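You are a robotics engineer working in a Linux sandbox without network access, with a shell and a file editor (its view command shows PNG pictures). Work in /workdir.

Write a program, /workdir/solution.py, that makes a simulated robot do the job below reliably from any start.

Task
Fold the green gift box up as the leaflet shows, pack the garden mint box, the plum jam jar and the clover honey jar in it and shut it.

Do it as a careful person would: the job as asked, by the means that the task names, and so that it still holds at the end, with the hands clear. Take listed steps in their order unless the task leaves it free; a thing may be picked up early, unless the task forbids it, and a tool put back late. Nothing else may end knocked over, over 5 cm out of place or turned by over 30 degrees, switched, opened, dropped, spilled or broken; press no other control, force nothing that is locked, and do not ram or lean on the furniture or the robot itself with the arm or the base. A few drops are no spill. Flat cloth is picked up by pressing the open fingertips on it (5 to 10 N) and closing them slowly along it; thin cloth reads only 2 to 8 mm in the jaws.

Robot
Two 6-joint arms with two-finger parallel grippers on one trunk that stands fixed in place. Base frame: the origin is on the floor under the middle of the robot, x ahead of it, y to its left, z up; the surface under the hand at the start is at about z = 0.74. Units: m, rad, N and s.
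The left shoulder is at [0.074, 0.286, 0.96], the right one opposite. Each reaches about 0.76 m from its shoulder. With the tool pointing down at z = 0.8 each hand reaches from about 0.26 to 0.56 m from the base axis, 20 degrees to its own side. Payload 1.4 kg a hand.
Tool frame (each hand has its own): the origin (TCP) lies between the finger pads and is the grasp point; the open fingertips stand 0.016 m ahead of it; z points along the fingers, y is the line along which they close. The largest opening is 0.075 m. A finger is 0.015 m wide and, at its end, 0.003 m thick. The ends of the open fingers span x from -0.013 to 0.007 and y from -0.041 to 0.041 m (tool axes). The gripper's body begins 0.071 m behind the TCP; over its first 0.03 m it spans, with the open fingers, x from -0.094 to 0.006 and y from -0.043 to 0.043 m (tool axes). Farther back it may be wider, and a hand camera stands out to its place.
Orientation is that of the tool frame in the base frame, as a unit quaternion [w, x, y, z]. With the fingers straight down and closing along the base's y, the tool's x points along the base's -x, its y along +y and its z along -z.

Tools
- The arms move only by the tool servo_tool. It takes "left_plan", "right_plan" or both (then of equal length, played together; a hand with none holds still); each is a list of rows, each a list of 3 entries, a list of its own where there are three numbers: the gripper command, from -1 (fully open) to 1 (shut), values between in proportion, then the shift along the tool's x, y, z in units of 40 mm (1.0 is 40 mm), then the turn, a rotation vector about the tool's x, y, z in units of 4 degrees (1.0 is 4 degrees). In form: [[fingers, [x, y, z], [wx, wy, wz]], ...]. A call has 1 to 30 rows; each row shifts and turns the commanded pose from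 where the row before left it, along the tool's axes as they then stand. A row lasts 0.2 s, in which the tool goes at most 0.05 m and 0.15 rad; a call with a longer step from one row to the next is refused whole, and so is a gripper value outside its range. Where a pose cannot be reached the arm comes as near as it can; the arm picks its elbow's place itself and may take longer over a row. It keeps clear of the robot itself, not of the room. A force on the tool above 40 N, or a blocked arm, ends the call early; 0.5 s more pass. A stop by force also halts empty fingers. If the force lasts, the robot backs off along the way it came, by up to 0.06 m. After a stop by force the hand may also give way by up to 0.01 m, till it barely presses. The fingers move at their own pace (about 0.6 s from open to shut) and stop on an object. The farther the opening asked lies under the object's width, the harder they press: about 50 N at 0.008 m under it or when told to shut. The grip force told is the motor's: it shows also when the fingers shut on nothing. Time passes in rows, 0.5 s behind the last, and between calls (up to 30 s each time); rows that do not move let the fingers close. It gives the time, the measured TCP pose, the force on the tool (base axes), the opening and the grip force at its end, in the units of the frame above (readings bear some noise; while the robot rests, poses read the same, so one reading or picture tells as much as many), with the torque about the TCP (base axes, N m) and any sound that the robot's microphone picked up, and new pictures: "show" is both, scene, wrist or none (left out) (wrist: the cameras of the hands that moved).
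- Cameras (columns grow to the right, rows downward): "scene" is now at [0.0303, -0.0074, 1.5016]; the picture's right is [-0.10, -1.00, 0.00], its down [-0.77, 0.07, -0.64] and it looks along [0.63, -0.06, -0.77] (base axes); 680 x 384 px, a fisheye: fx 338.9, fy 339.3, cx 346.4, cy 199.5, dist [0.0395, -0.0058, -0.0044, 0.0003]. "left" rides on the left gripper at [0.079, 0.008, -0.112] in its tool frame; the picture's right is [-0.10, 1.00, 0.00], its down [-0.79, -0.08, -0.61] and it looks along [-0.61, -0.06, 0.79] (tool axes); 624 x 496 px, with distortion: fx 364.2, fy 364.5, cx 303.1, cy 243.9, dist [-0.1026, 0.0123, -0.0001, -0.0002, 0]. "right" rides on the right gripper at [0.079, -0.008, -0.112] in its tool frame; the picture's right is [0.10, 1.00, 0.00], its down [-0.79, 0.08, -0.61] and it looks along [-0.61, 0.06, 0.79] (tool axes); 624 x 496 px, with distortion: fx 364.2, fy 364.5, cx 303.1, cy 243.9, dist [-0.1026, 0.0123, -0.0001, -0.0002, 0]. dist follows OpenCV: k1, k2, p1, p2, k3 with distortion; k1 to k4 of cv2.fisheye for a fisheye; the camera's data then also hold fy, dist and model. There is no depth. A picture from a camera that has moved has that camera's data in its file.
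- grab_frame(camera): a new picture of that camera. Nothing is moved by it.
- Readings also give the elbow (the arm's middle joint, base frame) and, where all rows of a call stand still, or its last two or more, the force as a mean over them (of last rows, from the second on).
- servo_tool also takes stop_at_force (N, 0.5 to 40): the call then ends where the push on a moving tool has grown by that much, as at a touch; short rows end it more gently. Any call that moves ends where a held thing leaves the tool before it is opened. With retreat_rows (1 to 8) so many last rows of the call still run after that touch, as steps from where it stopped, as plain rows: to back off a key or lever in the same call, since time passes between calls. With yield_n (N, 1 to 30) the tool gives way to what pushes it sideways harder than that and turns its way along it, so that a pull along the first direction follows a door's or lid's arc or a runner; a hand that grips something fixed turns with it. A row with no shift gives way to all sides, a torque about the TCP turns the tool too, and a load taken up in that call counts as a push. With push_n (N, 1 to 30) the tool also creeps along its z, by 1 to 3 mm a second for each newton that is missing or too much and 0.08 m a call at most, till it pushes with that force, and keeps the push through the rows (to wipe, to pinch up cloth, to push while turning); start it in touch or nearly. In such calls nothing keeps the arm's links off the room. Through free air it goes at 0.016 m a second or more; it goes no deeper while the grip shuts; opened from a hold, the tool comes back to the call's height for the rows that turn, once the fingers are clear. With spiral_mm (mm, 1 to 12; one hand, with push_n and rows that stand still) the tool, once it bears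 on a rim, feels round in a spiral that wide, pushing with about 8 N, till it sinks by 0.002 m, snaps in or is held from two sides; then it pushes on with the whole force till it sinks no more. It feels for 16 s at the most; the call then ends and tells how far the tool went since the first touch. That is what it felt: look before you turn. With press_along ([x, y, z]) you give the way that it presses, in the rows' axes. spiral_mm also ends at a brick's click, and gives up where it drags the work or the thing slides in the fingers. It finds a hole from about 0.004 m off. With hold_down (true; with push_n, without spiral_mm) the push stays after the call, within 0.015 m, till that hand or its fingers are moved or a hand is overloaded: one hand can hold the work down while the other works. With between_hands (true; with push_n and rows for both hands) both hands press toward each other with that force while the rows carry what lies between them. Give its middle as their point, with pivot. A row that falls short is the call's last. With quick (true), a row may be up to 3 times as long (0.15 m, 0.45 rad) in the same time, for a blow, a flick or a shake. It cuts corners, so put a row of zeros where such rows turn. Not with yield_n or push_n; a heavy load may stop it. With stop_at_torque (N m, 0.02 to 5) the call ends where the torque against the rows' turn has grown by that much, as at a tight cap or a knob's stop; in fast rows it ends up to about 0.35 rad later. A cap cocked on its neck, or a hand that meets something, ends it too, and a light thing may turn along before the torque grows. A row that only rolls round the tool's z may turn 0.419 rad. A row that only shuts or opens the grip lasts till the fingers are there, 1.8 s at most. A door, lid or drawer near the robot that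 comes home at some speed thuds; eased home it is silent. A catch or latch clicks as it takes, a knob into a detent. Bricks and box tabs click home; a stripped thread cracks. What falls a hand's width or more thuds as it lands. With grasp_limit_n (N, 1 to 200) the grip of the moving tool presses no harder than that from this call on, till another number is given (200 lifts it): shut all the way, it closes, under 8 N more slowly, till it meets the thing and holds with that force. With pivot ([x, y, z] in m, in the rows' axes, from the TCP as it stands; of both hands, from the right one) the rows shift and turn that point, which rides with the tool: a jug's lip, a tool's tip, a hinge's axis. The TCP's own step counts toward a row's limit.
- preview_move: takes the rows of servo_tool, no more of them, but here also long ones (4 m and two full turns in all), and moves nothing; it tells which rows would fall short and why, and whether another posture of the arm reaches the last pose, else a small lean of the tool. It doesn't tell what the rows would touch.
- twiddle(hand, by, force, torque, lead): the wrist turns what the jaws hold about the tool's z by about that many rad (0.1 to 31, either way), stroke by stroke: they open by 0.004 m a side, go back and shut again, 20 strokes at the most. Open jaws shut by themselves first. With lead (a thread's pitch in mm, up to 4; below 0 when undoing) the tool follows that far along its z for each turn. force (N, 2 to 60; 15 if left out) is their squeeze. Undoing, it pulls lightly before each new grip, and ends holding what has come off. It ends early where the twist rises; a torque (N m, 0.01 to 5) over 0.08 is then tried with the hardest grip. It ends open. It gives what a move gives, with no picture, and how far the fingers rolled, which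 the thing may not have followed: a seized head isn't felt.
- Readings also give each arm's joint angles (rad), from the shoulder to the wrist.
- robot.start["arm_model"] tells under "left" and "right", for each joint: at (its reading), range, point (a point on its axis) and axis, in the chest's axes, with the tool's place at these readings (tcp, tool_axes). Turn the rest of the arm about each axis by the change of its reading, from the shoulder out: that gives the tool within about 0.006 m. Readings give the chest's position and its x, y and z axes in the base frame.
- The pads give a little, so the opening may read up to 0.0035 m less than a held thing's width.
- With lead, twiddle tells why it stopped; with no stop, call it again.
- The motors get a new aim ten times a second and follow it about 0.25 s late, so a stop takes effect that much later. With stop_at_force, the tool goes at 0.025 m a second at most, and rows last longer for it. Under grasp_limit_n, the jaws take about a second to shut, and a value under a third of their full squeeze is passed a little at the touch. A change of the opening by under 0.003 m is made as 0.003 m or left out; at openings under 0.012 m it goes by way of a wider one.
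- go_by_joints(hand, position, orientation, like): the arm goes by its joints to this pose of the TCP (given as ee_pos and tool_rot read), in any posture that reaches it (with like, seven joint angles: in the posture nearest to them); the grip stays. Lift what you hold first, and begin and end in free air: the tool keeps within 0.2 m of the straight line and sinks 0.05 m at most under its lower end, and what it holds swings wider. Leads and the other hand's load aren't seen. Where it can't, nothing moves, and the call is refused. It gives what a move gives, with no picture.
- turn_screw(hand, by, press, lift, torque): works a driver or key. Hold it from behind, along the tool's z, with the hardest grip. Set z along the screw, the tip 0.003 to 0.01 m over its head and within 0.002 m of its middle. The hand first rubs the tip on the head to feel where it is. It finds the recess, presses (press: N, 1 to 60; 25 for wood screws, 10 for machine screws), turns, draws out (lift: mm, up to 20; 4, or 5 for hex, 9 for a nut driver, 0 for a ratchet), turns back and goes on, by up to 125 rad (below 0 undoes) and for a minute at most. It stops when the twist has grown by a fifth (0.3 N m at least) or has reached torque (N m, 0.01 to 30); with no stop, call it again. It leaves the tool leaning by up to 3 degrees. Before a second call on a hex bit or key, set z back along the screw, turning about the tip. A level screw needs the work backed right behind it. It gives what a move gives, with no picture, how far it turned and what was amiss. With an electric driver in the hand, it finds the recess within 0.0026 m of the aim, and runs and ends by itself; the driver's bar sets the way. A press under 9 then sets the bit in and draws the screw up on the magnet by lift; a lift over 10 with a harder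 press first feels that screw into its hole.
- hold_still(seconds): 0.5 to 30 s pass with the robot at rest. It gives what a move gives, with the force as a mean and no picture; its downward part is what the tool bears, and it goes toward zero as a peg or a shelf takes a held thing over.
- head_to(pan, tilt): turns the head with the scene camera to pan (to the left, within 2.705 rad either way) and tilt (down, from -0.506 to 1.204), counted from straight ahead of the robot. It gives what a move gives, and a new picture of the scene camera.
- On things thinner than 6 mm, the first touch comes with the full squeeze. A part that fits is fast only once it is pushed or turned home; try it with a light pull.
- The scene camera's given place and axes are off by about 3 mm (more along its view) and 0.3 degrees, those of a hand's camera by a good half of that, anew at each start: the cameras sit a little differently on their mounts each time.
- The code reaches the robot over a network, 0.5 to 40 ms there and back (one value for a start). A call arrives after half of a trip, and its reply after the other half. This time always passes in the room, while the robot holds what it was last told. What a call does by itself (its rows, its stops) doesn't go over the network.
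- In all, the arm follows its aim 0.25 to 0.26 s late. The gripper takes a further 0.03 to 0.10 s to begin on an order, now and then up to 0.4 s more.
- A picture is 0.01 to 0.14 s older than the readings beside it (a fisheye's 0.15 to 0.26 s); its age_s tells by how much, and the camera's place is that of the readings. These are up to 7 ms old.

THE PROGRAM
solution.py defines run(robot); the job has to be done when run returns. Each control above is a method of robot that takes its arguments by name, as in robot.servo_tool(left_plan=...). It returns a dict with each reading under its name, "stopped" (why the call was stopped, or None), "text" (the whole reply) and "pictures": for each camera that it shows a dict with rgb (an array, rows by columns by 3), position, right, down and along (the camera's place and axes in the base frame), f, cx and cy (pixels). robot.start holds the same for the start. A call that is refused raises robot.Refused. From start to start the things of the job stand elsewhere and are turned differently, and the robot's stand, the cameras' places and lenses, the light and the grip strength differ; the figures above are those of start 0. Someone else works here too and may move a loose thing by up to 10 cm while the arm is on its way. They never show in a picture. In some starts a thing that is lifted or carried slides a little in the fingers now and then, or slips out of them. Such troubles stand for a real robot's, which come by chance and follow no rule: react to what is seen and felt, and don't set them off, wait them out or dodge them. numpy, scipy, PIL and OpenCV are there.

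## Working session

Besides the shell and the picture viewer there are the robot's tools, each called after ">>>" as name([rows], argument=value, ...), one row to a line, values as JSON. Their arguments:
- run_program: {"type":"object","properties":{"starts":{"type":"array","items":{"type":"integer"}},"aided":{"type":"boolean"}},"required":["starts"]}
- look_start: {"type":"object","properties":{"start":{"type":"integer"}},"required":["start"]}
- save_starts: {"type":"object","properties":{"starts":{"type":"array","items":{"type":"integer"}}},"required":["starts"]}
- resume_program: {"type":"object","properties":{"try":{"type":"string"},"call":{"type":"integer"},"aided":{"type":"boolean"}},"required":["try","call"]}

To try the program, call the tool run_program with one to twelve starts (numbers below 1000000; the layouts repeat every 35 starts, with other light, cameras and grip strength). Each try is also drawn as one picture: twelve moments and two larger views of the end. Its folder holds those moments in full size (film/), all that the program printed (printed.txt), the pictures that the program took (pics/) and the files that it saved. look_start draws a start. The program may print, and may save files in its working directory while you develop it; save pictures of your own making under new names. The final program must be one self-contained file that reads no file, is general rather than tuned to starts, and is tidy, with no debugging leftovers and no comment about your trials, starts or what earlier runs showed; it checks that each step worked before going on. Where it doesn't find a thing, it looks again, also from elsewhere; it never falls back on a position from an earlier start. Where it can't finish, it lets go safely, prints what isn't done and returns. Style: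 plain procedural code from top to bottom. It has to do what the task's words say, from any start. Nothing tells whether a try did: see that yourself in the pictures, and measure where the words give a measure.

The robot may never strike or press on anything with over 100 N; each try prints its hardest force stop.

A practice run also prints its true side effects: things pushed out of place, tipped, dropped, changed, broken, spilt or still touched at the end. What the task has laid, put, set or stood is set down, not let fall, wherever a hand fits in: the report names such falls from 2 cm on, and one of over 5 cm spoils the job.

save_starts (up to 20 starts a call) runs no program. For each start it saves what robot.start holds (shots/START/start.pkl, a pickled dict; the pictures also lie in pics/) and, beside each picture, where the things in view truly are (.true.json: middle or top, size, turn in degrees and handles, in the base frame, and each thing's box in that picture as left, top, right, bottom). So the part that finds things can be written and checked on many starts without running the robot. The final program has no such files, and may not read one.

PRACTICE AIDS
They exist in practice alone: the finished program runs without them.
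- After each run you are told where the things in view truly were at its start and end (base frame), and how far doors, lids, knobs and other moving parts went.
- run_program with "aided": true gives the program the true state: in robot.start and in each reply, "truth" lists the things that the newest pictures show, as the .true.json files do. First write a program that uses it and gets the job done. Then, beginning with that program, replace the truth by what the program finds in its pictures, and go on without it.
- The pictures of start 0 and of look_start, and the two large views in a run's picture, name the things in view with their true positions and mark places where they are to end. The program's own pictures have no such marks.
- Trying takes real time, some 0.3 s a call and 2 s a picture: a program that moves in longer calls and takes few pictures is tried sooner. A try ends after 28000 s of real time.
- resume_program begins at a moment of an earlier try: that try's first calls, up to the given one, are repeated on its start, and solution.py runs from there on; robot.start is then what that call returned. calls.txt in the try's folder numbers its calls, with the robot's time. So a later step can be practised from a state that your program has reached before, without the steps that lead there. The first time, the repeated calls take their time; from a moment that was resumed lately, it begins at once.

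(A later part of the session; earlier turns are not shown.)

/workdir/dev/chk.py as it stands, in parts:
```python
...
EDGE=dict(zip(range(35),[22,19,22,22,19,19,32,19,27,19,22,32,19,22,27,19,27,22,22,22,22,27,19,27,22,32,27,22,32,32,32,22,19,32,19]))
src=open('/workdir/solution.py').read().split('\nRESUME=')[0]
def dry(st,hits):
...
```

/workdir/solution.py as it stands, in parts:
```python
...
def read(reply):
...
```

```bash
cd /workdir/dev && cat arm.py vis.py
```

```text
import itertools
import re
import numpy as np
import cv2
from scipy.spatial.transform import Rotation

# ---------------------------------------------------------------- geometry

def turn(axis, degrees):
    return Rotation.from_rotvec(np.radians(degrees) * np.array(axis, float)).as_matrix()
def from_vector(v):
    return cv2.Rodrigues(np.asarray(v, float))[0]
def to_vector(R):
    return Rotation.from_matrix(R).as_rotvec()
def rx(a):
    return np.array([[1, 0, 0], [0, np.cos(a), -np.sin(a)], [0, np.sin(a), np.cos(a)]])
def ry(a):
    return np.array([[np.cos(a), 0, np.sin(a)], [0, 1, 0], [-np.sin(a), 0, np.cos(a)]])
def rz(a):
    return np.array([[np.cos(a), -np.sin(a), 0], [np.sin(a), np.cos(a), 0], [0, 0, 1]])
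def cos(degrees):
    return np.cos(np.radians(degrees))
def sin(degrees):
    return np.sin(np.radians(degrees))
def vec(*v):
    return np.array(v, float)

# ---------------------------------------------------------------- arms
SIDE = {'left': 1, 'right': -1}
Q_LOW = vec(-2.58, -1.535, 0.035, -1.535, -1.535, -2.059)
Q_HIGH = vec(2.58, 2.059, 3.054, 1.535, 1.535, 2.059)
STIFFNESS = vec(80, 80, 80, 20, 10, 10)
FLANGE = vec(0.044, 0, 0.1663)
TIP = vec(0, 0, 0.016)
HULL = np.array([(x, y * s, z) for x, y, z in ((7, 41, 0), (-94, 43, -76), (95, 18, -120), (95, 18, -150), (-74, 20, -215), (-14, 20, -215)) for s in (1, -1)]) / 1000
TABLE = 0.74
UP, NONE = vec(0, 0, 1), vec(0, 0, 0)
S = {}

def shoulder(h):
    return vec(0.06, 0.3 * SIDE[h], 0.96)
def frames(h, q):
    R = rz(q[0])
    points, axes = [shoulder(h)], [R[:, 2]]
    p = points[0] + R @ [0.02, 0, 0]
    for j, link in ((1, [0, 0, 0.264]), (2, [-0.06, 0, 0.245]), (3, [0, 0, 0.074])):
        points.append(p); axes.append(R[:, 1])
        R = R @ ry(q[j]); p = p + R @ link
    points += [p, p]
    axes.append(R[:, 0]); R = R @ rx(q[4]); axes.append(R[:, 2])
    return np.array(points), np.array(axes), R @ rz(q[5])
def fk(h, q):
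    points, _, R = frames(h, q)
    return points[5] + R @ FLANGE, R
def ik(h, p, R):
    w = p - R @ FLANGE - shoulder(h)
    q1 = np.arctan2(w[1], w[0])
    M = rz(-q1) @ R
    phi = np.arctan2(M[0, 2], M[2, 2]) % (2 * np.pi)
    r, z = np.hypot(w[0], w[1]) - 0.02 - 0.074 * np.sin(phi), w[2] - 0.074 * np.cos(phi)
    a, b = 0.264, np.hypot(0.06, 0.245)
    c = (r * r + z * z - a * a - b * b) / (2 * a * b)
    e = np.arccos(np.clip(c, -1, 1))
    q2 = np.arctan2(r, z) - np.arctan2(b * np.sin(e), a + b * np.cos(e))
    q3 = e + np.arctan2(0.06, 0.245)
    q = vec(q1, q2, q3, phi - q2 - q3, np.arcsin(np.clip(-M[1, 2], -1, 1)), np.arctan2(M[1, 0], M[1, 1]))
    return q, min(np.min(q - Q_LOW), np.min(Q_HIGH - q), (1 - c) * 2)
def gravity(h, q):
    P, A, R = frames(h, q)
    centres = np.array([(P[1] + P[2]) / 2, (P[2] + P[3]) / 2, (P[3] + P[5]) / 2, P[5], P[5] + R @ [0.005, 0, 0.09]])
    weights = vec(1.47, 0.98, 0.47, 0.4, 0.55) * 9.81
    torque = np.zeros(6)
    for j in range(1, 6):
        d = weights[j - 1:] @ (centres[j - 1:] - P[j])
        torque[j] = d[0] * A[j, 1] - d[1] * A[j, 0]
    return torque
def joint_error(h, q):
    offset, sag, play = KNOWN[SLOT[h]][12:].reshape(3, 6)
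    g = gravity(h, q)
    return offset + sag * g + play * np.tanh(g / 0.1)
def true_pose(h, q):
    shift, twist = KNOWN[SLOT[h]][6:12].reshape(2, 3)
    p, R = fk(h, q + joint_error(h, q))
    Q = from_vector(twist)
    return Q @ (p - shoulder(h)) + shoulder(h) + shift, Q @ R
def reading_for(h, p, R):
    shift, twist = KNOWN[SLOT[h]][6:12].reshape(2, 3)
    Q = from_vector(twist)
    q, margin = ik(h, Q.T @ (p - shoulder(h) - shift) + shoulder(h), Q.T @ R)
    q = q - joint_error(h, q)
    return q, min(margin + 0.03, np.min(q - Q_LOW), np.min(Q_HIGH - q))
def friction(h, q):
    g = gravity(h, q)[1]
    return vec(0.55, 0.6 + 0.18 * abs(g), 1.39, 0.43, 0.19, 0.16) / STIFFNESS, vec(0, -0.04 * g, -0.19, 0, 0, 0) / STIFFNESS
def read(reply):
    for h in SIDE:
        a, s = reply[h + '_joint angles'], -SIDE[h]
        S[h]['q'] = vec(s * a[0], a[1], a[3], a[4], s * (a[5] - np.pi / 2), s * a[6])
        S[h]['force'] = vec(*reply.get(h + '_mean force', reply[h + '_wrist_force']))
        S[h]['width'] = reply[h + '_width'] * 1000
        S[h]['grip'] = reply[h + '_gripper_force']
    S['clicks'] += sum(line.count('click') for line in reply['text'].split('\n') if line.startswith('heard'))
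    return reply
def check(condition, trouble):
    if not condition:
        raise RuntimeError(trouble)

# ---------------------------------------------------------------- poses in the box's frame (mm)
def box_frame():
    return vec(KNOWN[0], KNOWN[1], TABLE), rz(KNOWN[2])
def world(p):
    origin, Q = box_frame()
    return origin + np.asarray(p, float) @ Q.T / 1000
def local(p):
    origin, Q = box_frame()
    return (np.asarray(p) - origin) @ Q * 1000
def hand(camera, toward=0, lean=0):
    """fingers down, the camera toward one azimuth, then leaned over toward another"""
    return turn([-sin(toward), cos(toward), 0], lean) @ rz(np.radians(camera)) @ np.diag([1.0, -1, -1])
def pose(p, R, width=None, force=(0, 0, 0)):
    Q = box_frame()[1]
    return world(p), Q @ R, width, Q @ vec(*force)
def tip(h):
    p, R = true_pose(h, S[h]['q'])
    return p + R @ TIP, R
def target(h, p, R):
    q, margin = reading_for(h, p - R @ TIP, R)
    check(margin > -0.08, "a place is out of the %s arm's reach" % h)
    return np.clip(q, Q_LOW, Q_HIGH)
def margin_at(h, key):
    p, R = key[0] - key[1] @ TIP, key[1]
    return min(reading_for(h, p, R)[1], ik(h, p, R)[1])
def ease(h, keys):
    """how far these poses keep the arm from its limits and from the trunk; 0.16 is far enough"""
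    return min(min(margin_at(h, (p, R)), 0.1 + 4 * (np.min(p[0] + HULL @ R[0]) - 0.195), 0.1 + 4 * (p[0] - 0.24), 0.16) for p, R, *_ in keys)
def easiest(h, choices):
    return max(choices, key=lambda keys: ease(h, keys))

def as_plan(h, rows):
    poses = [fk(h, q) for q in [S[h]['command'], *(q for q, _ in rows)]]
    return [[float(np.clip(1 - width / 37.5, -1, 1)), (R.T @ (p2 - p) / 0.04).tolist(), (to_vector(R.T @ R2) / np.radians(4)).tolist()]
            for (p, R), (p2, R2), (_, width) in zip(poses, poses[1:], rows)]
def clear_of_trunk(h, rows):
    """shifts the rows that would meet the robot's own body a little outward"""
    for _ in range(6):
        poses = [fk(h, q) for q, _ in rows]
        if min(np.min(p[0] + HULL @ R[0]) for p, R in poses[:30]) > 0.235:
            break
        text = S['robot'].preview_move(**{h + '_plan': as_plan(h, rows[:30])})['text']
        if "robot's body" not in text:
            break
        short = [int(number) - 1 for number in re.search(r'short: rows? ([\d, ]+)', text).group(1).split(',')]
        shifted = [S[h]['command']] + [ik(h, p + [0.005 * (i in short), 0, 0], R)[0] for i, (p, R) in enumerate(poses)]
        rows = [row for a, b, (_, width) in zip(shifted, shifted[1:], rows) for row in steps(h, a, b, width)]
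    return rows
def send(plans, again=True, **options):
    """plays the rows (joint command and opening) of one hand or both"""
    plans = {h: clear_of_trunk(h, rows) for h, rows in plans.items()}
    n = max(len(rows) for rows in plans.values())
    plans = {h: rows + rows[-1:] * (n - len(rows)) for h, rows in plans.items()}
    last = {h: (S[h]['command'], S[h]['opening']) for h in SIDE}
    reply = read(S['robot'].servo_tool(**{h + '_plan': as_plan(h, rows[:30]) for h, rows in plans.items()}, **options))
    for h, rows in plans.items():
        S[h]['command'], S[h]['opening'] = rows[:30][-1]
    if reply['stopped']:
        for h in SIDE:
            S[h]['command'] = S[h]['q']
        check('left the tool' in reply['stopped'], 'a move was cut short')
        done = min(n - 1, int(re.search(r'row (\d+)', reply['stopped']).group(1)))
        rest = {h: plans[h][done:] if h in plans else [last[h]] for h in SIDE}
        send({h: steps(h, S[h]['q'], *rest[h][0]) + rest[h][1:] for h in SIDE})
    elif 'out of reach' in reply['text']:
        for h in plans:
            if h + ' hand out of reach' in reply['text']:
                S[h]['command'] = S[h]['q']
                read(S['robot'].go_by_joints(hand=h, position=reply[h + '_ee_pos'], orientation=reply[h + '_tool_rot'], like=reply[h + '_joint angles']))
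        check(again, 'a place is out of reach')
        send({h: steps(h, S[h]['command'], *rows[:30][-1]) + rows[min(n, 30) - 1:] for h, rows in plans.items()}, False, **options)
    elif n > 30:
        send({h: rows[30:] for h, rows in plans.items()}, **options)
def steps(h, q0, q1, width, pace=1):
    """rows that take the command from q0 to q1, none longer than a row may be"""
    n = 1
    while True:
        qs = [q0 + (q1 - q0) * i / n for i in range(n + 1)]
        ps = [fk(h, q) for q in qs]
        over = max(max(np.linalg.norm(a[0] - b[0]) / 0.047, np.linalg.norm(to_vector(a[1].T @ b[1])) / 0.143) for a, b in zip(ps, ps[1:])) / pace
        if over <= 1:
            return [(q, width) for q in qs[1:]]
        n = int(np.ceil(n * over))
def command_for(h, point, force):
    """the joint command that holds the present target against friction and gives this push"""
    arm = S[h]
    P, A, R = frames(h, arm['target'])
    point = point + R @ arm.get('contact', np.zeros(3))
    dead, bias = friction(h, arm['target'])
    lead = arm['way'] * dead + bias + arm['trim']
    return np.clip(arm['target'] + lead + np.cross(A, point - P) @ force / STIFFNESS, Q_LOW, Q_HIGH)
def row_counts(h, keys, speed):
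    counts = []
    for a, b in zip([S[h]['aim'], *keys], keys):
        turned = np.linalg.norm(to_vector(a[1].T @ b[1]))
        counts.append(int(np.ceil(max(1, np.linalg.norm(b[0] - a[0]) * 5000 / speed, turned / min(0.11, speed / 800), np.linalg.norm(b[3] - a[3]) / 5))))
    return counts
def plan(h, keys, counts, speed):
    arm = S[h]
    p0, R0, w0, F0 = arm['aim']
    command, at, rows = arm['command'], arm['q'].copy(), []
    for (p, R, w, F), n in zip(keys, counts):
        w = w0 if w is None else w
        v = to_vector(R0.T @ R)
        for t in np.arange(1, n + 1) / n:
            point, force = p0 + (p - p0) * t, F0 + (F - F0) * t
            q = target(h, point, R0 @ from_vector(v * t))
            if force.any():
                arm['way'], at = np.tanh((q - arm['target']) / 0.004), q
                arm['trim'] = arm['trim'] * 0.8
            elif np.abs(q - arm['target']).max() > 1e-4:
                moves = np.abs(q - at) > 0.002
                way = np.where(moves, np.sign(q - at), arm['way'])
                arm['trim'] = np.where(way == arm['way'], arm['trim'] * 0.9, 0)
                arm['way'], at = way, np.where(moves, q, at)
            arm['target'] = q
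            new = command_for(h, point, force)
            rows += steps(h, command, new, w if w == 0 else w0 + (w - w0) * t, 1 if speed > 30 else 0.3)
            command = new
        p0, R0, w0, F0 = p, R, w, F
    arm['aim'] = p0, R0, w0, F0
    return rows
def move(h, keys, speed=120, rest=1, **options):
    rows = plan(h, keys, row_counts(h, keys, speed), speed)
    send({h: rows + rows[-1:] * rest}, **options)
def move_both(left, right, speed=120, rest=1, **options):
    """both hands move, and pass their poses together"""
    counts = np.maximum(row_counts('left', left, speed), row_counts('right', right, speed))
    plans = {'left': plan('left', left, counts, speed), 'right': plan('right', right, counts, speed)}
    send({h: rows + rows[-1:] * rest for h, rows in plans.items()}, **options)
def travel(h, key):
    arm = S[h]
    p, R, w, F = key
    w = arm['opening'] if w is None else w
    q = target(h, p, R)
    arm.update(aim=(p, R, w, F), target=q, way=np.sign(q - arm['q']), trim=np.zeros(6))
    rows = steps(h, arm['command'], command_for(h, p, F), w)
    send({h: rows + rows[-1:]})
def settle(h, within=1.5, tries=3):
    arm = S[h]
    for _ in range(tries):
        if np.linalg.norm(tip(h)[0] - arm['aim'][0]) * 1000 < within or np.linalg.norm(arm['force']) > 20:
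            return
        error = arm['target'] - arm['q']
        way = np.where(np.abs(error) > 0.0015, np.sign(error), arm['way'])
        arm['trim'] = np.clip(np.where(way * arm['way'] > 0, arm['trim'] + error, 0), -0.06, 0.06)
        arm['way'] = way
        rows = steps(h, arm['command'], command_for(h, arm['aim'][0], arm['aim'][3]), arm['opening'])
        send({h: rows + rows[-1:]})
def bear(h, newtons):
    """a hand that is in touch presses down till its reading shows that force; gives the push that it took"""
    p, R, w, F = S[h]['aim']
    for _ in range(4):
        missing = newtons - S[h]['force'][2]
        if abs(missing) < 2.5:
            break
        F = F - [0, 0, np.clip(missing, -12, 14)]
        move(h, [(p, R, w, F)], speed=30, rest=2)
    return -F[2]
def ease_off(h):
    """the hand stays where it is and stops pushing"""
    S[h].update(aim=(*tip(h), S[h]['opening'], NONE), target=S[h]['q'], way=np.zeros(6), trim=np.zeros(6), contact=NONE)
    move(h, [S[h]['aim']], rest=2)
    return S[h]['aim'][:2]
def wait(seconds):
    read(S['robot'].hold_still(seconds=seconds))
def begin(robot):
    S.update(robot=robot, left={}, right={}, bent=set(), locked=set(), packed=set(), clicks=0)
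    read(robot.start)
    for h in SIDE:
        picture, (w, *xyz) = robot.start['pictures'][h], robot.start[h + '_tool_rot']
        R = Rotation.from_quat([*xyz, w]).as_matrix()
        S[h]['eye'] = R.T @ (picture['position'] - vec(*robot.start[h + '_ee_pos'])), R.T @ np.c_[picture['right'], picture['down'], picture['along']]
        S[h].update(command=S[h]['q'], target=S[h]['q'], opening=75, way=np.zeros(6), trim=np.zeros(6), aim=(*tip(h), 75, np.zeros(3)))

# ---------------------------------------------------------------- the box (mm: x right, y toward the lid)
CARD = 3.0
def mirrored(half):
    return half + [(-x, y) for x, y in half[::-1]]
# name: parent, a point of the crease, azimuth in which the panel lies from it, outline in the flat blank
PANELS = {'base': (None, (0, 0), 0, mirrored([(98.3, -59), (98.3, 59)])),
          'front': ('base', (0, -59), -90, mirrored([(10, -121.6), (94.9, -121.6), (94.9, -59)])),
          'back': ('base', (0, 59), 90, mirrored([(94.9, 59), (94.9, 122)])),
          'lid': ('back', (0, 122), 90, mirrored([(87.1, 122), (87.1, 236.4)])),
          'tuck': ('lid', (0, 236.4), 90, mirrored([(82.5, 236.4), (81.6, 277), (75.3, 287), (64, 292.7)]))}
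for side, s in SIDE.items():
    EAR = [(94.9, 63), (146, 64), (149.4, 68), (149.4, 103.7), (125, 117.3), (94.9, 120.7)]
    for name, parent, crease, outline in (
            ('front ear', 'front', 94.9, [(x, -y) for x, y in EAR]),
            ('back ear', 'back', 94.9, EAR),
            ('outer', 'base', 98.3, [(98.3, -60.5), (161.3, -60.5), (161.3, 60.5), (98.3, 60.5)]),
            ('top', side + ' outer', 161.3, [(161.3, -56.4), (168.2, -56.4), (168.2, 56.4), (161.3, 56.4)]),
            ('inner', side + ' top', 168.2, [(168.2, -56.4), (228.5, -53), (228.5, 53), (168.2, 56.4)]),
            ('wing', 'lid', 87.1, [(87.1, 123.4), (105.7, 131), (118.3, 141.5), (131.7, 158.5), (140.5, 174), (140.4, 210.5), (87.1, 230)])):
        PANELS[side + ' ' + name] = (parent, (-s * crease, 0), 90 + 90 * s, [(-s * x, y) for x, y in outline])

def folded(angles):
    """for each panel the turn and shift that take it from the flat blank to its place"""
    placed = {'base': (np.eye(3), np.zeros(3))}
    for name, (parent, crease, out, _) in PANELS.items():
        if parent:
            R, t = placed[parent]
            F, c = turn([sin(out), -cos(out), 0], angles.get(name, 0)), vec(*crease, CARD / 2)
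            placed[name] = R @ F, t + R @ (c - F @ c)
    return placed
```

```bash
cd /workdir/dev && cat see.py
```

```text
# ---------------------------------------------------------------- seeing the box
NAMES = list(PANELS)
def blank_map():
    """the number of the panel at each millimetre of the flat blank, -1 beside it"""
    image = np.full((600, 600), -1, np.int16)
    for i, name in enumerate(NAMES):
        cv2.fillPoly(image, [np.int32((np.array(PANELS[name][3]) + [300, 200]) * 16)], i, shift=4)
    return image
BLANK = blank_map()
def panel_at(xy):
    i = np.clip(np.rint(xy + [300, 200]), 0, 599).astype(int)
    return BLANK[i[..., 1], i[..., 0]]
def blank_edges():
    """points along the panels' edges: the panel, the place, the outward normal, and whether the edge is cut"""
    rows = []
    for i, name in enumerate(NAMES):
        outline = np.array(PANELS[name][3], float)
        for a, b in zip(outline, np.roll(outline, -1, 0)):
            length = np.linalg.norm(b - a)
            out = vec(b[1] - a[1], a[0] - b[0]) / length
            out *= np.sign(out @ (a - outline.mean(0)))
            for s in np.arange(3 + (length - 6) % 6 / 2, length - 2.9, 6):
                p = a + (b - a) * s / length
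                tab = abs(p[0]) > 225 and 17 < abs(p[1]) < 45
                if not tab and np.hypot(p[0], p[1] + 121.6) > 13:
                    rows.append([i, *p, CARD / 2, *out, 0, panel_at(p + 1.2 * out) < 0])
    rows = np.array(rows)
    return rows[:, 0].astype(int), rows[:, 1:4], rows[:, 4:7], rows[:, 7] > 0
EDGE_PANEL, EDGE_POINT, EDGE_OUT, EDGE_CUT = blank_edges()
def carried_by(name):
    return {name} | (carried_by(PANELS[name][0]) if PANELS[name][0] else set())
CARRIES = np.array([[crease in carried_by(name) for crease in NAMES[1:]] for name in NAMES])

# what is estimated: the box's x, y and turn, its crease angles, then for each camera the errors of its mount and of the arm under it
BOX = 2 + len(NAMES)
SLOT = {'scene': slice(BOX, BOX + 6), 'left': slice(BOX + 6, BOX + 36), 'right': slice(BOX + 36, BOX + 66)}
ARM_DOUBT = np.r_[[0.002] * 3, [0.003] * 3, [0.007] * 3, [0.01] * 3, [0.035] * 6, 0.001, 0.002, 0.002, 0.006, 0.01, 0.005, 0.001, 0.001, 0.001, 0.002, 0.003, 0.005]
DOUBT = np.diag(np.r_[[0.02] * 3, [0.002] * (BOX - 3), [0.003] * 3, [0.005] * 3, ARM_DOUBT, ARM_DOUBT] ** 2)
KNOWN = np.zeros(len(DOUBT))
def angle(name):
    return np.degrees(KNOWN[2 + NAMES.index(name)])
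def panels_in_room():
    origin, Q = box_frame()
    placed = folded({name: angle(name) for name in NAMES[1:]})
    return np.array([Q @ placed[name][0] for name in NAMES]), np.array([origin + Q @ placed[name][1] / 1000 for name in NAMES])
def wooden(red, green, blue):
    brown = (red - blue > 0.28) & (green - red < -0.07)
    brown &= green > np.percentile(np.r_[green[brown], 5], 75) - 0.7
    return brown & (red - blue > np.percentile(np.r_[(red - blue)[brown], 0], 75) - 0.33)
def snap(camera):
    return as_view(camera, S['robot'].grab_frame(camera=camera)['pictures'][camera])
def as_view(camera, picture):
    """a picture with its greenness and the look of wood at each pixel"""
    view = dict(picture, camera=camera, slip=np.zeros(6), axes=np.c_[picture['right'], picture['down'], picture['along']])
    red, green, blue = np.log(cv2.GaussianBlur(picture['rgb'].astype(np.float32), (0, 0), 0.7) + 8).transpose(2, 0, 1)
    view['green'], view['wood'] = green - red, np.float32(wooden(red, green, blue))
    if camera in SIDE:
        offset, turned = S[camera]['eye']
        R = view['axes'] @ turned.T
        view['q'] = ik(camera, picture['position'] - R @ offset, R)[0]
    return view
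def camera_pose(view):
    """the camera's true place and axes, and how they shift and turn with each of its errors"""
    h, errors = view['camera'], KNOWN[SLOT[view['camera']]]
    if h in SIDE:
        p, R = true_pose(h, view['q'])
        C, A = p + R @ S[h]['eye'][0], R @ S[h]['eye'][1]
    else:
        C, A = vec(*view['position']), view['axes']
    C, A = C + A @ errors[:3] + view['slip'][:3], from_vector(view['slip'][3:]) @ A @ from_vector(errors[3:6])
    moves = [np.c_[A.T, np.zeros((3, 3))], np.c_[np.zeros((3, 3)), A.T]]
    if h in SIDE:
        points, axes, _ = frames(h, view['q'] + joint_error(h, view['q']))
        joints, g = np.c_[np.cross(axes, C - points), axes], gravity(h, view['q'])[:, None]
        moves += [np.eye(3, 6), np.c_[np.cross(np.eye(3), C - shoulder(h)), np.eye(3)], joints, joints * g, joints * np.tanh(g / 0.1)]
    return C, A, np.vstack(moves)
def project(view, q):
    """the pixels of points that are given in the camera's axes"""
    k, r = view['dist'], np.hypot(q[..., 0], q[..., 1]) + 1e-9
    t = np.arctan2(r, q[..., 2])
    if view['model'] == 'fisheye':
        scale = t * np.polyval([*k[3::-1], 1], t * t) / r
    else:
        t = np.tan(np.minimum(t, 1.05))
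        scale = t * np.polyval([k[4], k[1], k[0], 1], t * t) / r
    return np.stack([view['f'] * q[..., 0] * scale + view['cx'], view['fy'] * q[..., 1] * scale + view['cy']], -1)
def pick(image, pixels):
    pixels = np.float32(pixels)
    return cv2.remap(image, pixels[..., 0], pixels[..., 1], cv2.INTER_LINEAR)
def first_hit(C, P, turns, shifts, spared):
    """how far from the camera the rays toward these points meet the card, as a share of the points' distance"""
    start, way = np.einsum('kj,kji->ki', C - shifts, turns) * 1000, (P - C) @ turns * 1000
    share = (CARD / 2 - start[:, None, 2]) / (way[..., 2] + 1e-9)
    number = np.arange(len(NAMES))[:, None]
    hit = (panel_at(start[:, None, :2] + share[..., None] * way[..., :2]) == number) & (share > 0) & (number != spared)
    return np.where(hit, share, np.inf).min(0)
def match_edges(view, reach, turns, shifts, chosen):
    """seeks the card's edges within so many pixels of where they should be; gives points, panels, gradients, offsets and how many are belied"""
    C, A, _ = camera_pose(view)
    panel, R = EDGE_PANEL[chosen], turns[EDGE_PANEL[chosen]]
    P = np.einsum('nij,nj->ni', R, EDGE_POINT[chosen] / 1000) + shifts[panel]
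    out = np.einsum('nij,nj->ni', R, EDGE_OUT[chosen])
    distance = np.linalg.norm(P - C, axis=1)
    ray, face = (P - C) / distance[:, None], R[:, :, 2]
    face = -face * np.sign((face * ray).sum(1))[:, None]
    side = np.cross(np.cross(face, out), ray)
    side *= (np.sign((side * out).sum(1)) / (np.linalg.norm(side, axis=1) + 1e-9))[:, None]
    band = -(face * side).sum(1) * CARD / 1000
    rim = P + np.where(EDGE_CUT[chosen, None], face, side) * CARD / 2000
    pixel = project(view, (rim - C) @ A)
    normal = project(view, (rim + side * 0.001 - C) @ A) - pixel
    gain = np.linalg.norm(normal, axis=1) * 1000 + 1e-6
    band = np.where(EDGE_CUT[chosen], np.maximum(band, 0), 0) * gain
    seen = ((pixel > 4) & (pixel < np.array(view['green'].shape[::-1]) - 5)).all(1) & (distance > 0.06) & (gain > 200)
    seen &= first_hit(C, P, turns, shifts, panel) > 1 - 0.004 / distance
    backed = np.isfinite(first_hit(C, rim + side * ((band + 3) / gain)[:, None], turns, shifts, -1))
    seen &= np.isfinite(first_hit(C, rim - side * (2.5 / gain)[:, None], turns, shifts, -1)) & (~backed | (band > 0.9))
    if not seen.any():
        return np.zeros((0, 3)), panel[:0], np.zeros((0, 3)), np.zeros(0), 0
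    P, panel, pixel, normal, side, gain, band, backed = (a[seen] for a in (P, panel, pixel, normal, side, gain, band, backed))
    stride = np.where(backed, np.maximum(0.5, band / 6), 0.5)[:, None]
    n = int(2 * reach) + 1
    offsets = np.arange(-n - 12, n + 13) * stride
    line = pixel[:, None] + (offsets + (backed * band / 2)[:, None])[..., None] * (normal * 1000 / gain[:, None])[:, None]
    green, wood = pick(view['green'], line), pick(view['wood'], line)
    def at(profile, k):
        return profile[:, 12 + k:profile.shape[1] - 12 + k]
    def strength(k):
        return np.where(backed[:, None], np.minimum(at(green, k - 7), at(green, k + 7)) - at(green, k), at(green, k - 2) - at(green, k + 2))
    before, here, after = strength(-1), strength(0), strength(1)
    beyond = np.where(backed[:, None], at(green, 7) > 0.15, np.maximum(at(wood, 6), at(wood, 12) * (band > 2)[:, None]) > 0.5)
    found = (here > 0.1) & (here >= before) & (here > after) & (at(green, -6) > 0.15) & beyond & (np.abs(at(offsets, 0)) <= reach)
    exact = at(offsets, 0) + stride * (before - after) / (2 * np.minimum(before + after - 2 * here, -1e-6))
    best = np.where(found, np.abs(exact) - 2 * here, np.inf).argmin(1)
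    offset, ok = exact[np.arange(len(P)), best], found.any(1)
    belied = ~ok & ((wood[:, n + 6] > 0.5) | (green[:, n + 9:n + 19].min(1) > 0.2))
    return P[ok], panel[ok], (side * gain[:, None])[ok], offset[ok], belied.sum()
def fit(views, reaches, prior, free=len(KNOWN)):
    """moves the estimate till the card's edges lie on those in the pictures; gives its new doubt and the number of edges that agree"""
    weight = np.linalg.inv(DOUBT[:free, :free])
    for reach in reaches:
        turns, shifts = panels_in_room()
        parents = [NAMES.index(PANELS[name][0]) for name in NAMES[1:]]
        hinges = np.array([turns[k] @ vec(*PANELS[name][1], CARD / 2) / 1000 + shifts[k] for k, name in zip(parents, NAMES[1:])])
        axes = np.array([turns[k] @ vec(sin(PANELS[name][2]), -cos(PANELS[name][2]), 0) for k, name in zip(parents, NAMES[1:])])
        H, b, own, agree = weight.copy(), weight @ (prior - KNOWN)[:free], [], 0
        for view in views:
            P, panel, g, offset, view['belied'] = match_edges(view, reach, turns, shifts, EDGE_PANEL >= 0)
            C, _, moves = camera_pose(view)
            J, K = np.zeros((len(P), len(KNOWN))), -np.c_[g, np.cross(P - C, g)]
            J[:, :2], J[:, 2] = g[:, :2], np.cross(P - shifts[0], g)[:, 2]
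            J[:, 3:BOX] = (np.cross(axes, P[:, None] - hinges) * g[:, None]).sum(2) * CARRIES[panel]
            J[:, SLOT[view['camera']]] = K @ moves.T
            w = 0.5 / (1 + (offset / max(0.8, reach / 3)) ** 2) / max(1, reach / 4)
            J, loose = J[:, :free], np.diag(1 / np.repeat((0.0007, 0.0025) if view['camera'] in SIDE else (0.0003, 0.0005), 3) ** 2)
            U, V, c = np.linalg.inv(K.T * w @ K + loose), K.T * w @ J, K.T * w @ offset - loose @ view['slip']
            H += J.T * w @ J - V.T @ U @ V
            b += J.T * w @ offset - V.T @ U @ c
            own.append((U, V, c))
            view['agree'] = (np.abs(offset) < 1.2).sum()
            agree += view['agree']
        step = np.linalg.solve(H, b)
        KNOWN[:free] += step
        for view, (U, V, c) in zip(views, own):
            view['slip'] += U @ (c - V @ step)
    return np.linalg.inv(H), agree
def search_box(views, span, step, turn_span, turn_step):
    """tries the box all around the present estimate and keeps the pose that covers most green and least wood"""
    flat = np.mgrid[-230:231:23, -115:300:23].reshape(2, -1).T
    panel = panel_at(flat)
    flat, panel = np.c_[flat, np.full(len(flat), CARD)][panel >= 0], panel[panel >= 0]
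    turns, shifts = panels_in_room()
    P = np.einsum('nij,nj->ni', turns[panel], flat / 1000) + shifts[panel] - shifts[0]
    grid = np.mgrid[-span:span + 1e-6:step, -span:span + 1e-6:step, 0:1].reshape(3, -1).T
    yaws = np.radians(np.arange(-turn_span, turn_span + 0.1, turn_step))
    score = np.zeros((len(yaws), len(grid))) - 20 * np.linalg.norm(grid, axis=1) - np.abs(yaws)[:, None]
    for view in views:
        C, A, _ = camera_pose(view)
        evidence = np.float32(view['green'] > 0.15) - view['wood']
        for i, yaw in enumerate(yaws):
            score[i] += pick(evidence, project(view, (grid[:, None] + P @ rz(yaw).T + shifts[0] - C) @ A)).sum(1)
    i, k = np.unravel_index(score.argmax(), score.shape)
    KNOWN[:3] += [*grid[k, :2], yaws[i]]
    return score.max() / len(P)
def search_creases(views, ranges):
    """tries a crease, or one and the next, at all angles of their ranges and keeps those at which the edges agree best"""
    chosen, likely, scores = CARRIES[EDGE_PANEL, NAMES.index(next(iter(ranges))) - 1], vec(*map(angle, ranges)), {}
    for angles in itertools.product(*ranges.values()):
        believe(dict(zip(ranges, angles)))
        turns, shifts = panels_in_room()
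        scores[angles] = -0.03 * np.abs(angles - likely).sum()
        for view in views:
            offset, belied = match_edges(view, 4, turns, shifts, chosen)[3:]
            scores[angles] += np.exp(-(offset / 2.5) ** 2).sum() - 0.5 * belied
    believe(dict(zip(ranges, max(scores, key=scores.get))))
def loosen(creases):
    """from now on the box and these creases may lie otherwise than believed; gives the belief"""
    DOUBT[:BOX] = DOUBT[:, :BOX] = 0
    DOUBT[:BOX, :BOX] = np.diag(np.r_[0.01, 0.01, 0.1, np.radians([creases.get(name, 0.1) for name in NAMES[1:]])] ** 2)
    return KNOWN.copy()
def look(*hands, expect={}, anew=()):
    """finds the box; measures the creases in expect near the angles given there, and each group of creases in anew at any angle"""
    views = [snap(camera) for camera in ('scene', *hands)]
    searches = [{name: np.arange(min(angle(name), likely) - 12, max(angle(name), likely) + 25, 3)} for name, likely in expect.items()]
    searches += [{name: range(-45 if 'front ear' in name else -3, 112, 1 + 2 * len(group)) for name in group} for group in anew if group[0] not in S['locked']]
    sought = set().union(*searches)
    believe(expect)
    belief = KNOWN.copy()
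    for area in ((0.02, 0.005, 9, 3), (0.13, 0.013, 48, 6)):
        KNOWN[:] = belief
        loosen({name: 20 if name in sought else 2 for name in S['bent'] | sought})
        search_box(views, *area)
        prior = np.r_[KNOWN[:3], belief[3:]]
        for _ in range(2 if anew else 1):
            fit(views, (12, 8, 5, 3), prior, BOX)
            for ranges in searches:
                search_creases(views, ranges)
            prior[3:BOX] = np.where(np.isin(NAMES[1:], list(sought)), KNOWN[3:BOX], prior[3:BOX])
        agree = fit(views, (4, 3, 2, 2), prior, BOX)[1]
        if agree > 40 + 2 * views[0]['belied'] + sum(view['belied'] for view in views[1:]):
            S['bent'] |= {name for name in sought if name in expect or abs(angle(name)) > 6}
            return views
    KNOWN[:] = belief
    raise RuntimeError('the box is not seen as expected')
def believe(angles):
    for name, degrees in angles.items():
        KNOWN[2 + NAMES.index(name)] = np.radians(degrees)
```

```bash
cd /workdir/dev && python3 - <<'E'
import re
s=open('mk').read()
print('ok')
E
./mk tidy lid 101_start61 && cp ../solution.py /tmp/s61.py && ./mk tidy left 101_start57 && python3 - <<'E'
import re
a=open('/tmp/s61.py').read(); b=open('/workdir/solution.py').read()
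r=a[a.index('\nRESUME=')+8:].strip()
open('/workdir/solution.py','w').write(b+'\nRESUME.update(%s)\n'%r)
E
```

```text
ok
resume 101_start61 1125
resume 101_start57 701
```

>>> resume_program(try="101_start61", call=1125, aided=true)

```text
start 61: the program ran to its end; ended at 1351 s after 33 calls; force stops 0; side effects: none; picture: runs/102_start61/film.png
truly, at the start (base frame, m): green gift box middle [0.489, 0.353, 0.741], turned -135.0 degrees; garden mint box middle [0.372, 0.013, 0.758], turned 56.0 degrees; green gift box inside top [0.492, 0.35, 0.743], turned -135.0 degrees; plum jam jar middle [0.51, -0.08, 0.764], turned 56.0 degrees; clover honey jar middle [0.441, -0.033, 0.764], turned 56.0 degrees; green gift box right front ear middle [0.341, 0.329, 0.741], turned to -0.0 degrees (shut 90.0, open 0.0); green gift box right inner wall middle [0.35, 0.211, 0.741], turned to 0.0 degrees (shut 90.0, open 0.0); green gift box right wall top middle [0.374, 0.235, 0.741], turned to 0.0 degrees (shut 90.0, open 0.0); green gift box right outer wall middle [0.398, 0.26, 0.741], turned to -0.0 degrees (shut 90.0, open 0.0); green gift box right back ear middle [0.468, 0.204, 0.741], turned to 0.0 degrees (shut 90.0, open 0.0); green gift box front wall middle [0.425, 0.416, 0.741], turned to 0.0 degrees (shut 90.0, open 0.0); green gift box back wall middle [0.554, 0.289, 0.741], turned to -0.0 degrees (shut 90.0, open 0.0); green gift box right lid wing middle [0.54, 0.148, 0.741], turned to 0.0 degrees (shut 90.0, open 0.0); green gift box left front ear middle [0.511, 0.502, 0.741], turned to -0.0 degrees (shut 90.0, open 0.0); green gift box lid middle [0.617, 0.227, 0.741], turned to -0.0 degrees (shut 90.0, open 0.0); preserves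 tray middle [0.439, -0.032, 0.745], turned 56.0 degrees
truly, at the end (base frame, m): green gift box middle [0.404, 0.242, 0.741], turned -88.0 degrees; garden mint box middle [0.41, 0.2, 0.756], turned 4.0 degrees; green gift box inside top [0.408, 0.242, 0.743], turned -88.0 degrees; plum jam jar middle [0.439, 0.257, 0.762], turned 58.0 degrees; clover honey jar middle [0.393, 0.28, 0.762], turned 52.0 degrees; green gift box left wall top middle [0.4, 0.337, 0.805], turned to 88.0 degrees (shut 90.0, open 0.0); green gift box left front ear middle [0.367, 0.335, 0.772], turned to 89.5 degrees (shut 90.0, open 0.0); green gift box left outer wall middle [0.4, 0.34, 0.773], turned to 89.6 degrees (shut 90.0, open 0.0); green gift box left inner wall middle [0.4, 0.333, 0.774], turned to 91.4 degrees (shut 90.0, open 0.0); green gift box left lid wing middle [0.401, 0.325, 0.779], turned to 98.2 degrees (shut 90.0, open 0.0); green gift box left back ear middle [0.432, 0.338, 0.771], turned to 89.5 degrees (shut 90.0, open 0.0); green gift box lid middle [0.404, 0.242, 0.802], turned to 91.1 degrees (shut 90.0, open 0.0); green gift box front wall middle [0.345, 0.239, 0.773], turned to 89.2 degrees (shut 90.0, open 0.0); green gift box tuck flap middle [0.348, 0.239, 0.772], turned to 88.5 degrees (shut 90.0, open 0.0); green gift box back wall middle [0.462, 0.244, 0.773], turned to 91.1 degrees (shut 90.0, open 0.0); green gift box right wall top middle [0.408, 0.146, 0.805], turned to 85.6 degrees (shut 90.0, open 0.0)
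truly, parts that move: green gift box right front ear turns from 90 (shut) to 0 (open) degrees: -0 at the start, -46.1 to 156.9 on the way, 89.5 at the end; green gift box right inner wall turns from 90 (shut) to 0 (open) degrees: 0 at the start, 0 to 140.5 on the way, 93.7 at the end; green gift box right wall top turns from 90 (shut) to 0 (open) degrees: 0 at the start, -0.7 to 89.9 on the way, 85.6 at the end; green gift box right outer wall turns from 90 (shut) to 0 (open) degrees: -0 at the start, -0.1 to 90.5 on the way, 89.6 at the end; green gift box right back ear turns from 90 (shut) to 0 (open) degrees: 0 at the start, 0 to 148.8 on the way, 89.5 at the end; green gift box front wall turns from 90 (shut) to 0 (open) degrees: 0 at the start, 0 to 151.6 on the way, 89.2 at the end; green gift box back wall turns from 90 (shut) to 0 (open) degrees: -0 at the start, -0.2 to 91.2 on the way, 91.1 at the end; green gift box right lid wing turns from 90 (shut) to 0 (open) degrees: 0 at the start, -0.4 to 170.3 on the way, 99.6 at the end
```

>>> resume_program(try="101_start57", call=701, aided=true)

```text
start 57: the program ran to its end; ended at 1321 s after 436 calls; force stops 0; side effects: none; picture: runs/103_start57/film.png
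truly, at the start (base frame, m): green gift box middle [0.391, 0.318, 0.741], turned -124.0 degrees; garden mint box middle [0.277, -0.127, 0.758], turned 128.0 degrees; green gift box inside top [0.394, 0.316, 0.743], turned -124.0 degrees; plum jam jar middle [0.409, -0.026, 0.764], turned 128.0 degrees; clover honey jar middle [0.343, -0.076, 0.764], turned 128.0 degrees; preserves tray middle [0.341, -0.078, 0.745], turned 128.0 degrees; green gift box front wall middle [0.316, 0.368, 0.741], turned to 0.0 degrees (shut 90.0, open 0.0); green gift box right inner wall middle [0.279, 0.153, 0.741], turned to 0.0 degrees (shut 90.0, open 0.0); green gift box right front ear middle [0.249, 0.268, 0.741], turned to -0.0 degrees (shut 90.0, open 0.0); green gift box right outer wall middle [0.318, 0.21, 0.741], turned to -0.0 degrees (shut 90.0, open 0.0); green gift box right wall top middle [0.298, 0.181, 0.741], turned to 0.0 degrees (shut 90.0, open 0.0); green gift box right back ear middle [0.397, 0.167, 0.741], turned to 0.0 degrees (shut 90.0, open 0.0); green gift box back wall middle [0.466, 0.267, 0.741], turned to -0.0 degrees (shut 90.0, open 0.0); green gift box left front ear middle [0.385, 0.468, 0.741], turned to -0.0 degrees (shut 90.0, open 0.0); green gift box right lid wing middle [0.478, 0.125, 0.741], turned to 0.0 degrees (shut 90.0, open 0.0); green gift box left outer wall middle [0.464, 0.425, 0.741], turned to -0.0 degrees (shut 90.0, open 0.0)
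truly, at the end (base frame, m): green gift box middle [0.412, 0.201, 0.741], turned -88.0 degrees; garden mint box middle [0.425, 0.16, 0.756], turned -179.0 degrees; clover honey jar middle [0.406, 0.242, 0.762], turned 91.0 degrees; green gift box left wall top middle [0.409, 0.296, 0.805], turned to 87.8 degrees (shut 90.0, open 0.0); green gift box left outer wall middle [0.408, 0.299, 0.773], turned to 89.6 degrees (shut 90.0, open 0.0); green gift box left lid wing middle [0.41, 0.288, 0.779], turned to 89.1 degrees (shut 90.0, open 0.0); green gift box left inner wall middle [0.409, 0.292, 0.774], turned to 91.6 degrees (shut 90.0, open 0.0); green gift box lid middle [0.413, 0.201, 0.802], turned to 91.2 degrees (shut 90.0, open 0.0); green gift box front wall middle [0.353, 0.199, 0.773], turned to 89.3 degrees (shut 90.0, open 0.0); green gift box tuck flap middle [0.356, 0.199, 0.772], turned to 88.4 degrees (shut 90.0, open 0.0); green gift box right wall top middle [0.416, 0.106, 0.805], turned to 85.9 degrees (shut 90.0, open 0.0); green gift box right inner wall middle [0.416, 0.109, 0.774], turned to 93.4 degrees (shut 90.0, open 0.0); green gift box right outer wall middle [0.416, 0.102, 0.773], turned to 89.6 degrees (shut 90.0, open 0.0)
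truly, parts that move: green gift box front wall turns from 90 (shut) to 0 (open) degrees: 0 at the start, 0 to 143 on the way, 89.3 at the end; green gift box right inner wall turns from 90 (shut) to 0 (open) degrees: 0 at the start, 0 to 138.5 on the way, 93.4 at the end; green gift box right front ear turns from 90 (shut) to 0 (open) degrees: -0 at the start, -18.3 to 156.3 on the way, 89.5 at the end; green gift box right outer wall turns from 90 (shut) to 0 (open) degrees: -0 at the start, -0 to 90.7 on the way, 89.6 at the end; green gift box right wall top turns from 90 (shut) to 0 (open) degrees: 0 at the start, -0.3 to 89.9 on the way, 85.9 at the end; green gift box right back ear turns from 90 (shut) to 0 (open) degrees: 0 at the start, 0 to 149 on the way, 89.5 at the end; green gift box back wall turns from 90 (shut) to 0 (open) degrees: -0 at the start, -0.2 to 91.2 on the way, 91.1 at the end; green gift box left front ear turns from 90 (shut) to 0 (open) degrees: -0 at the start, -18.3 to 155.4 on the way, 89.5 at the end
```

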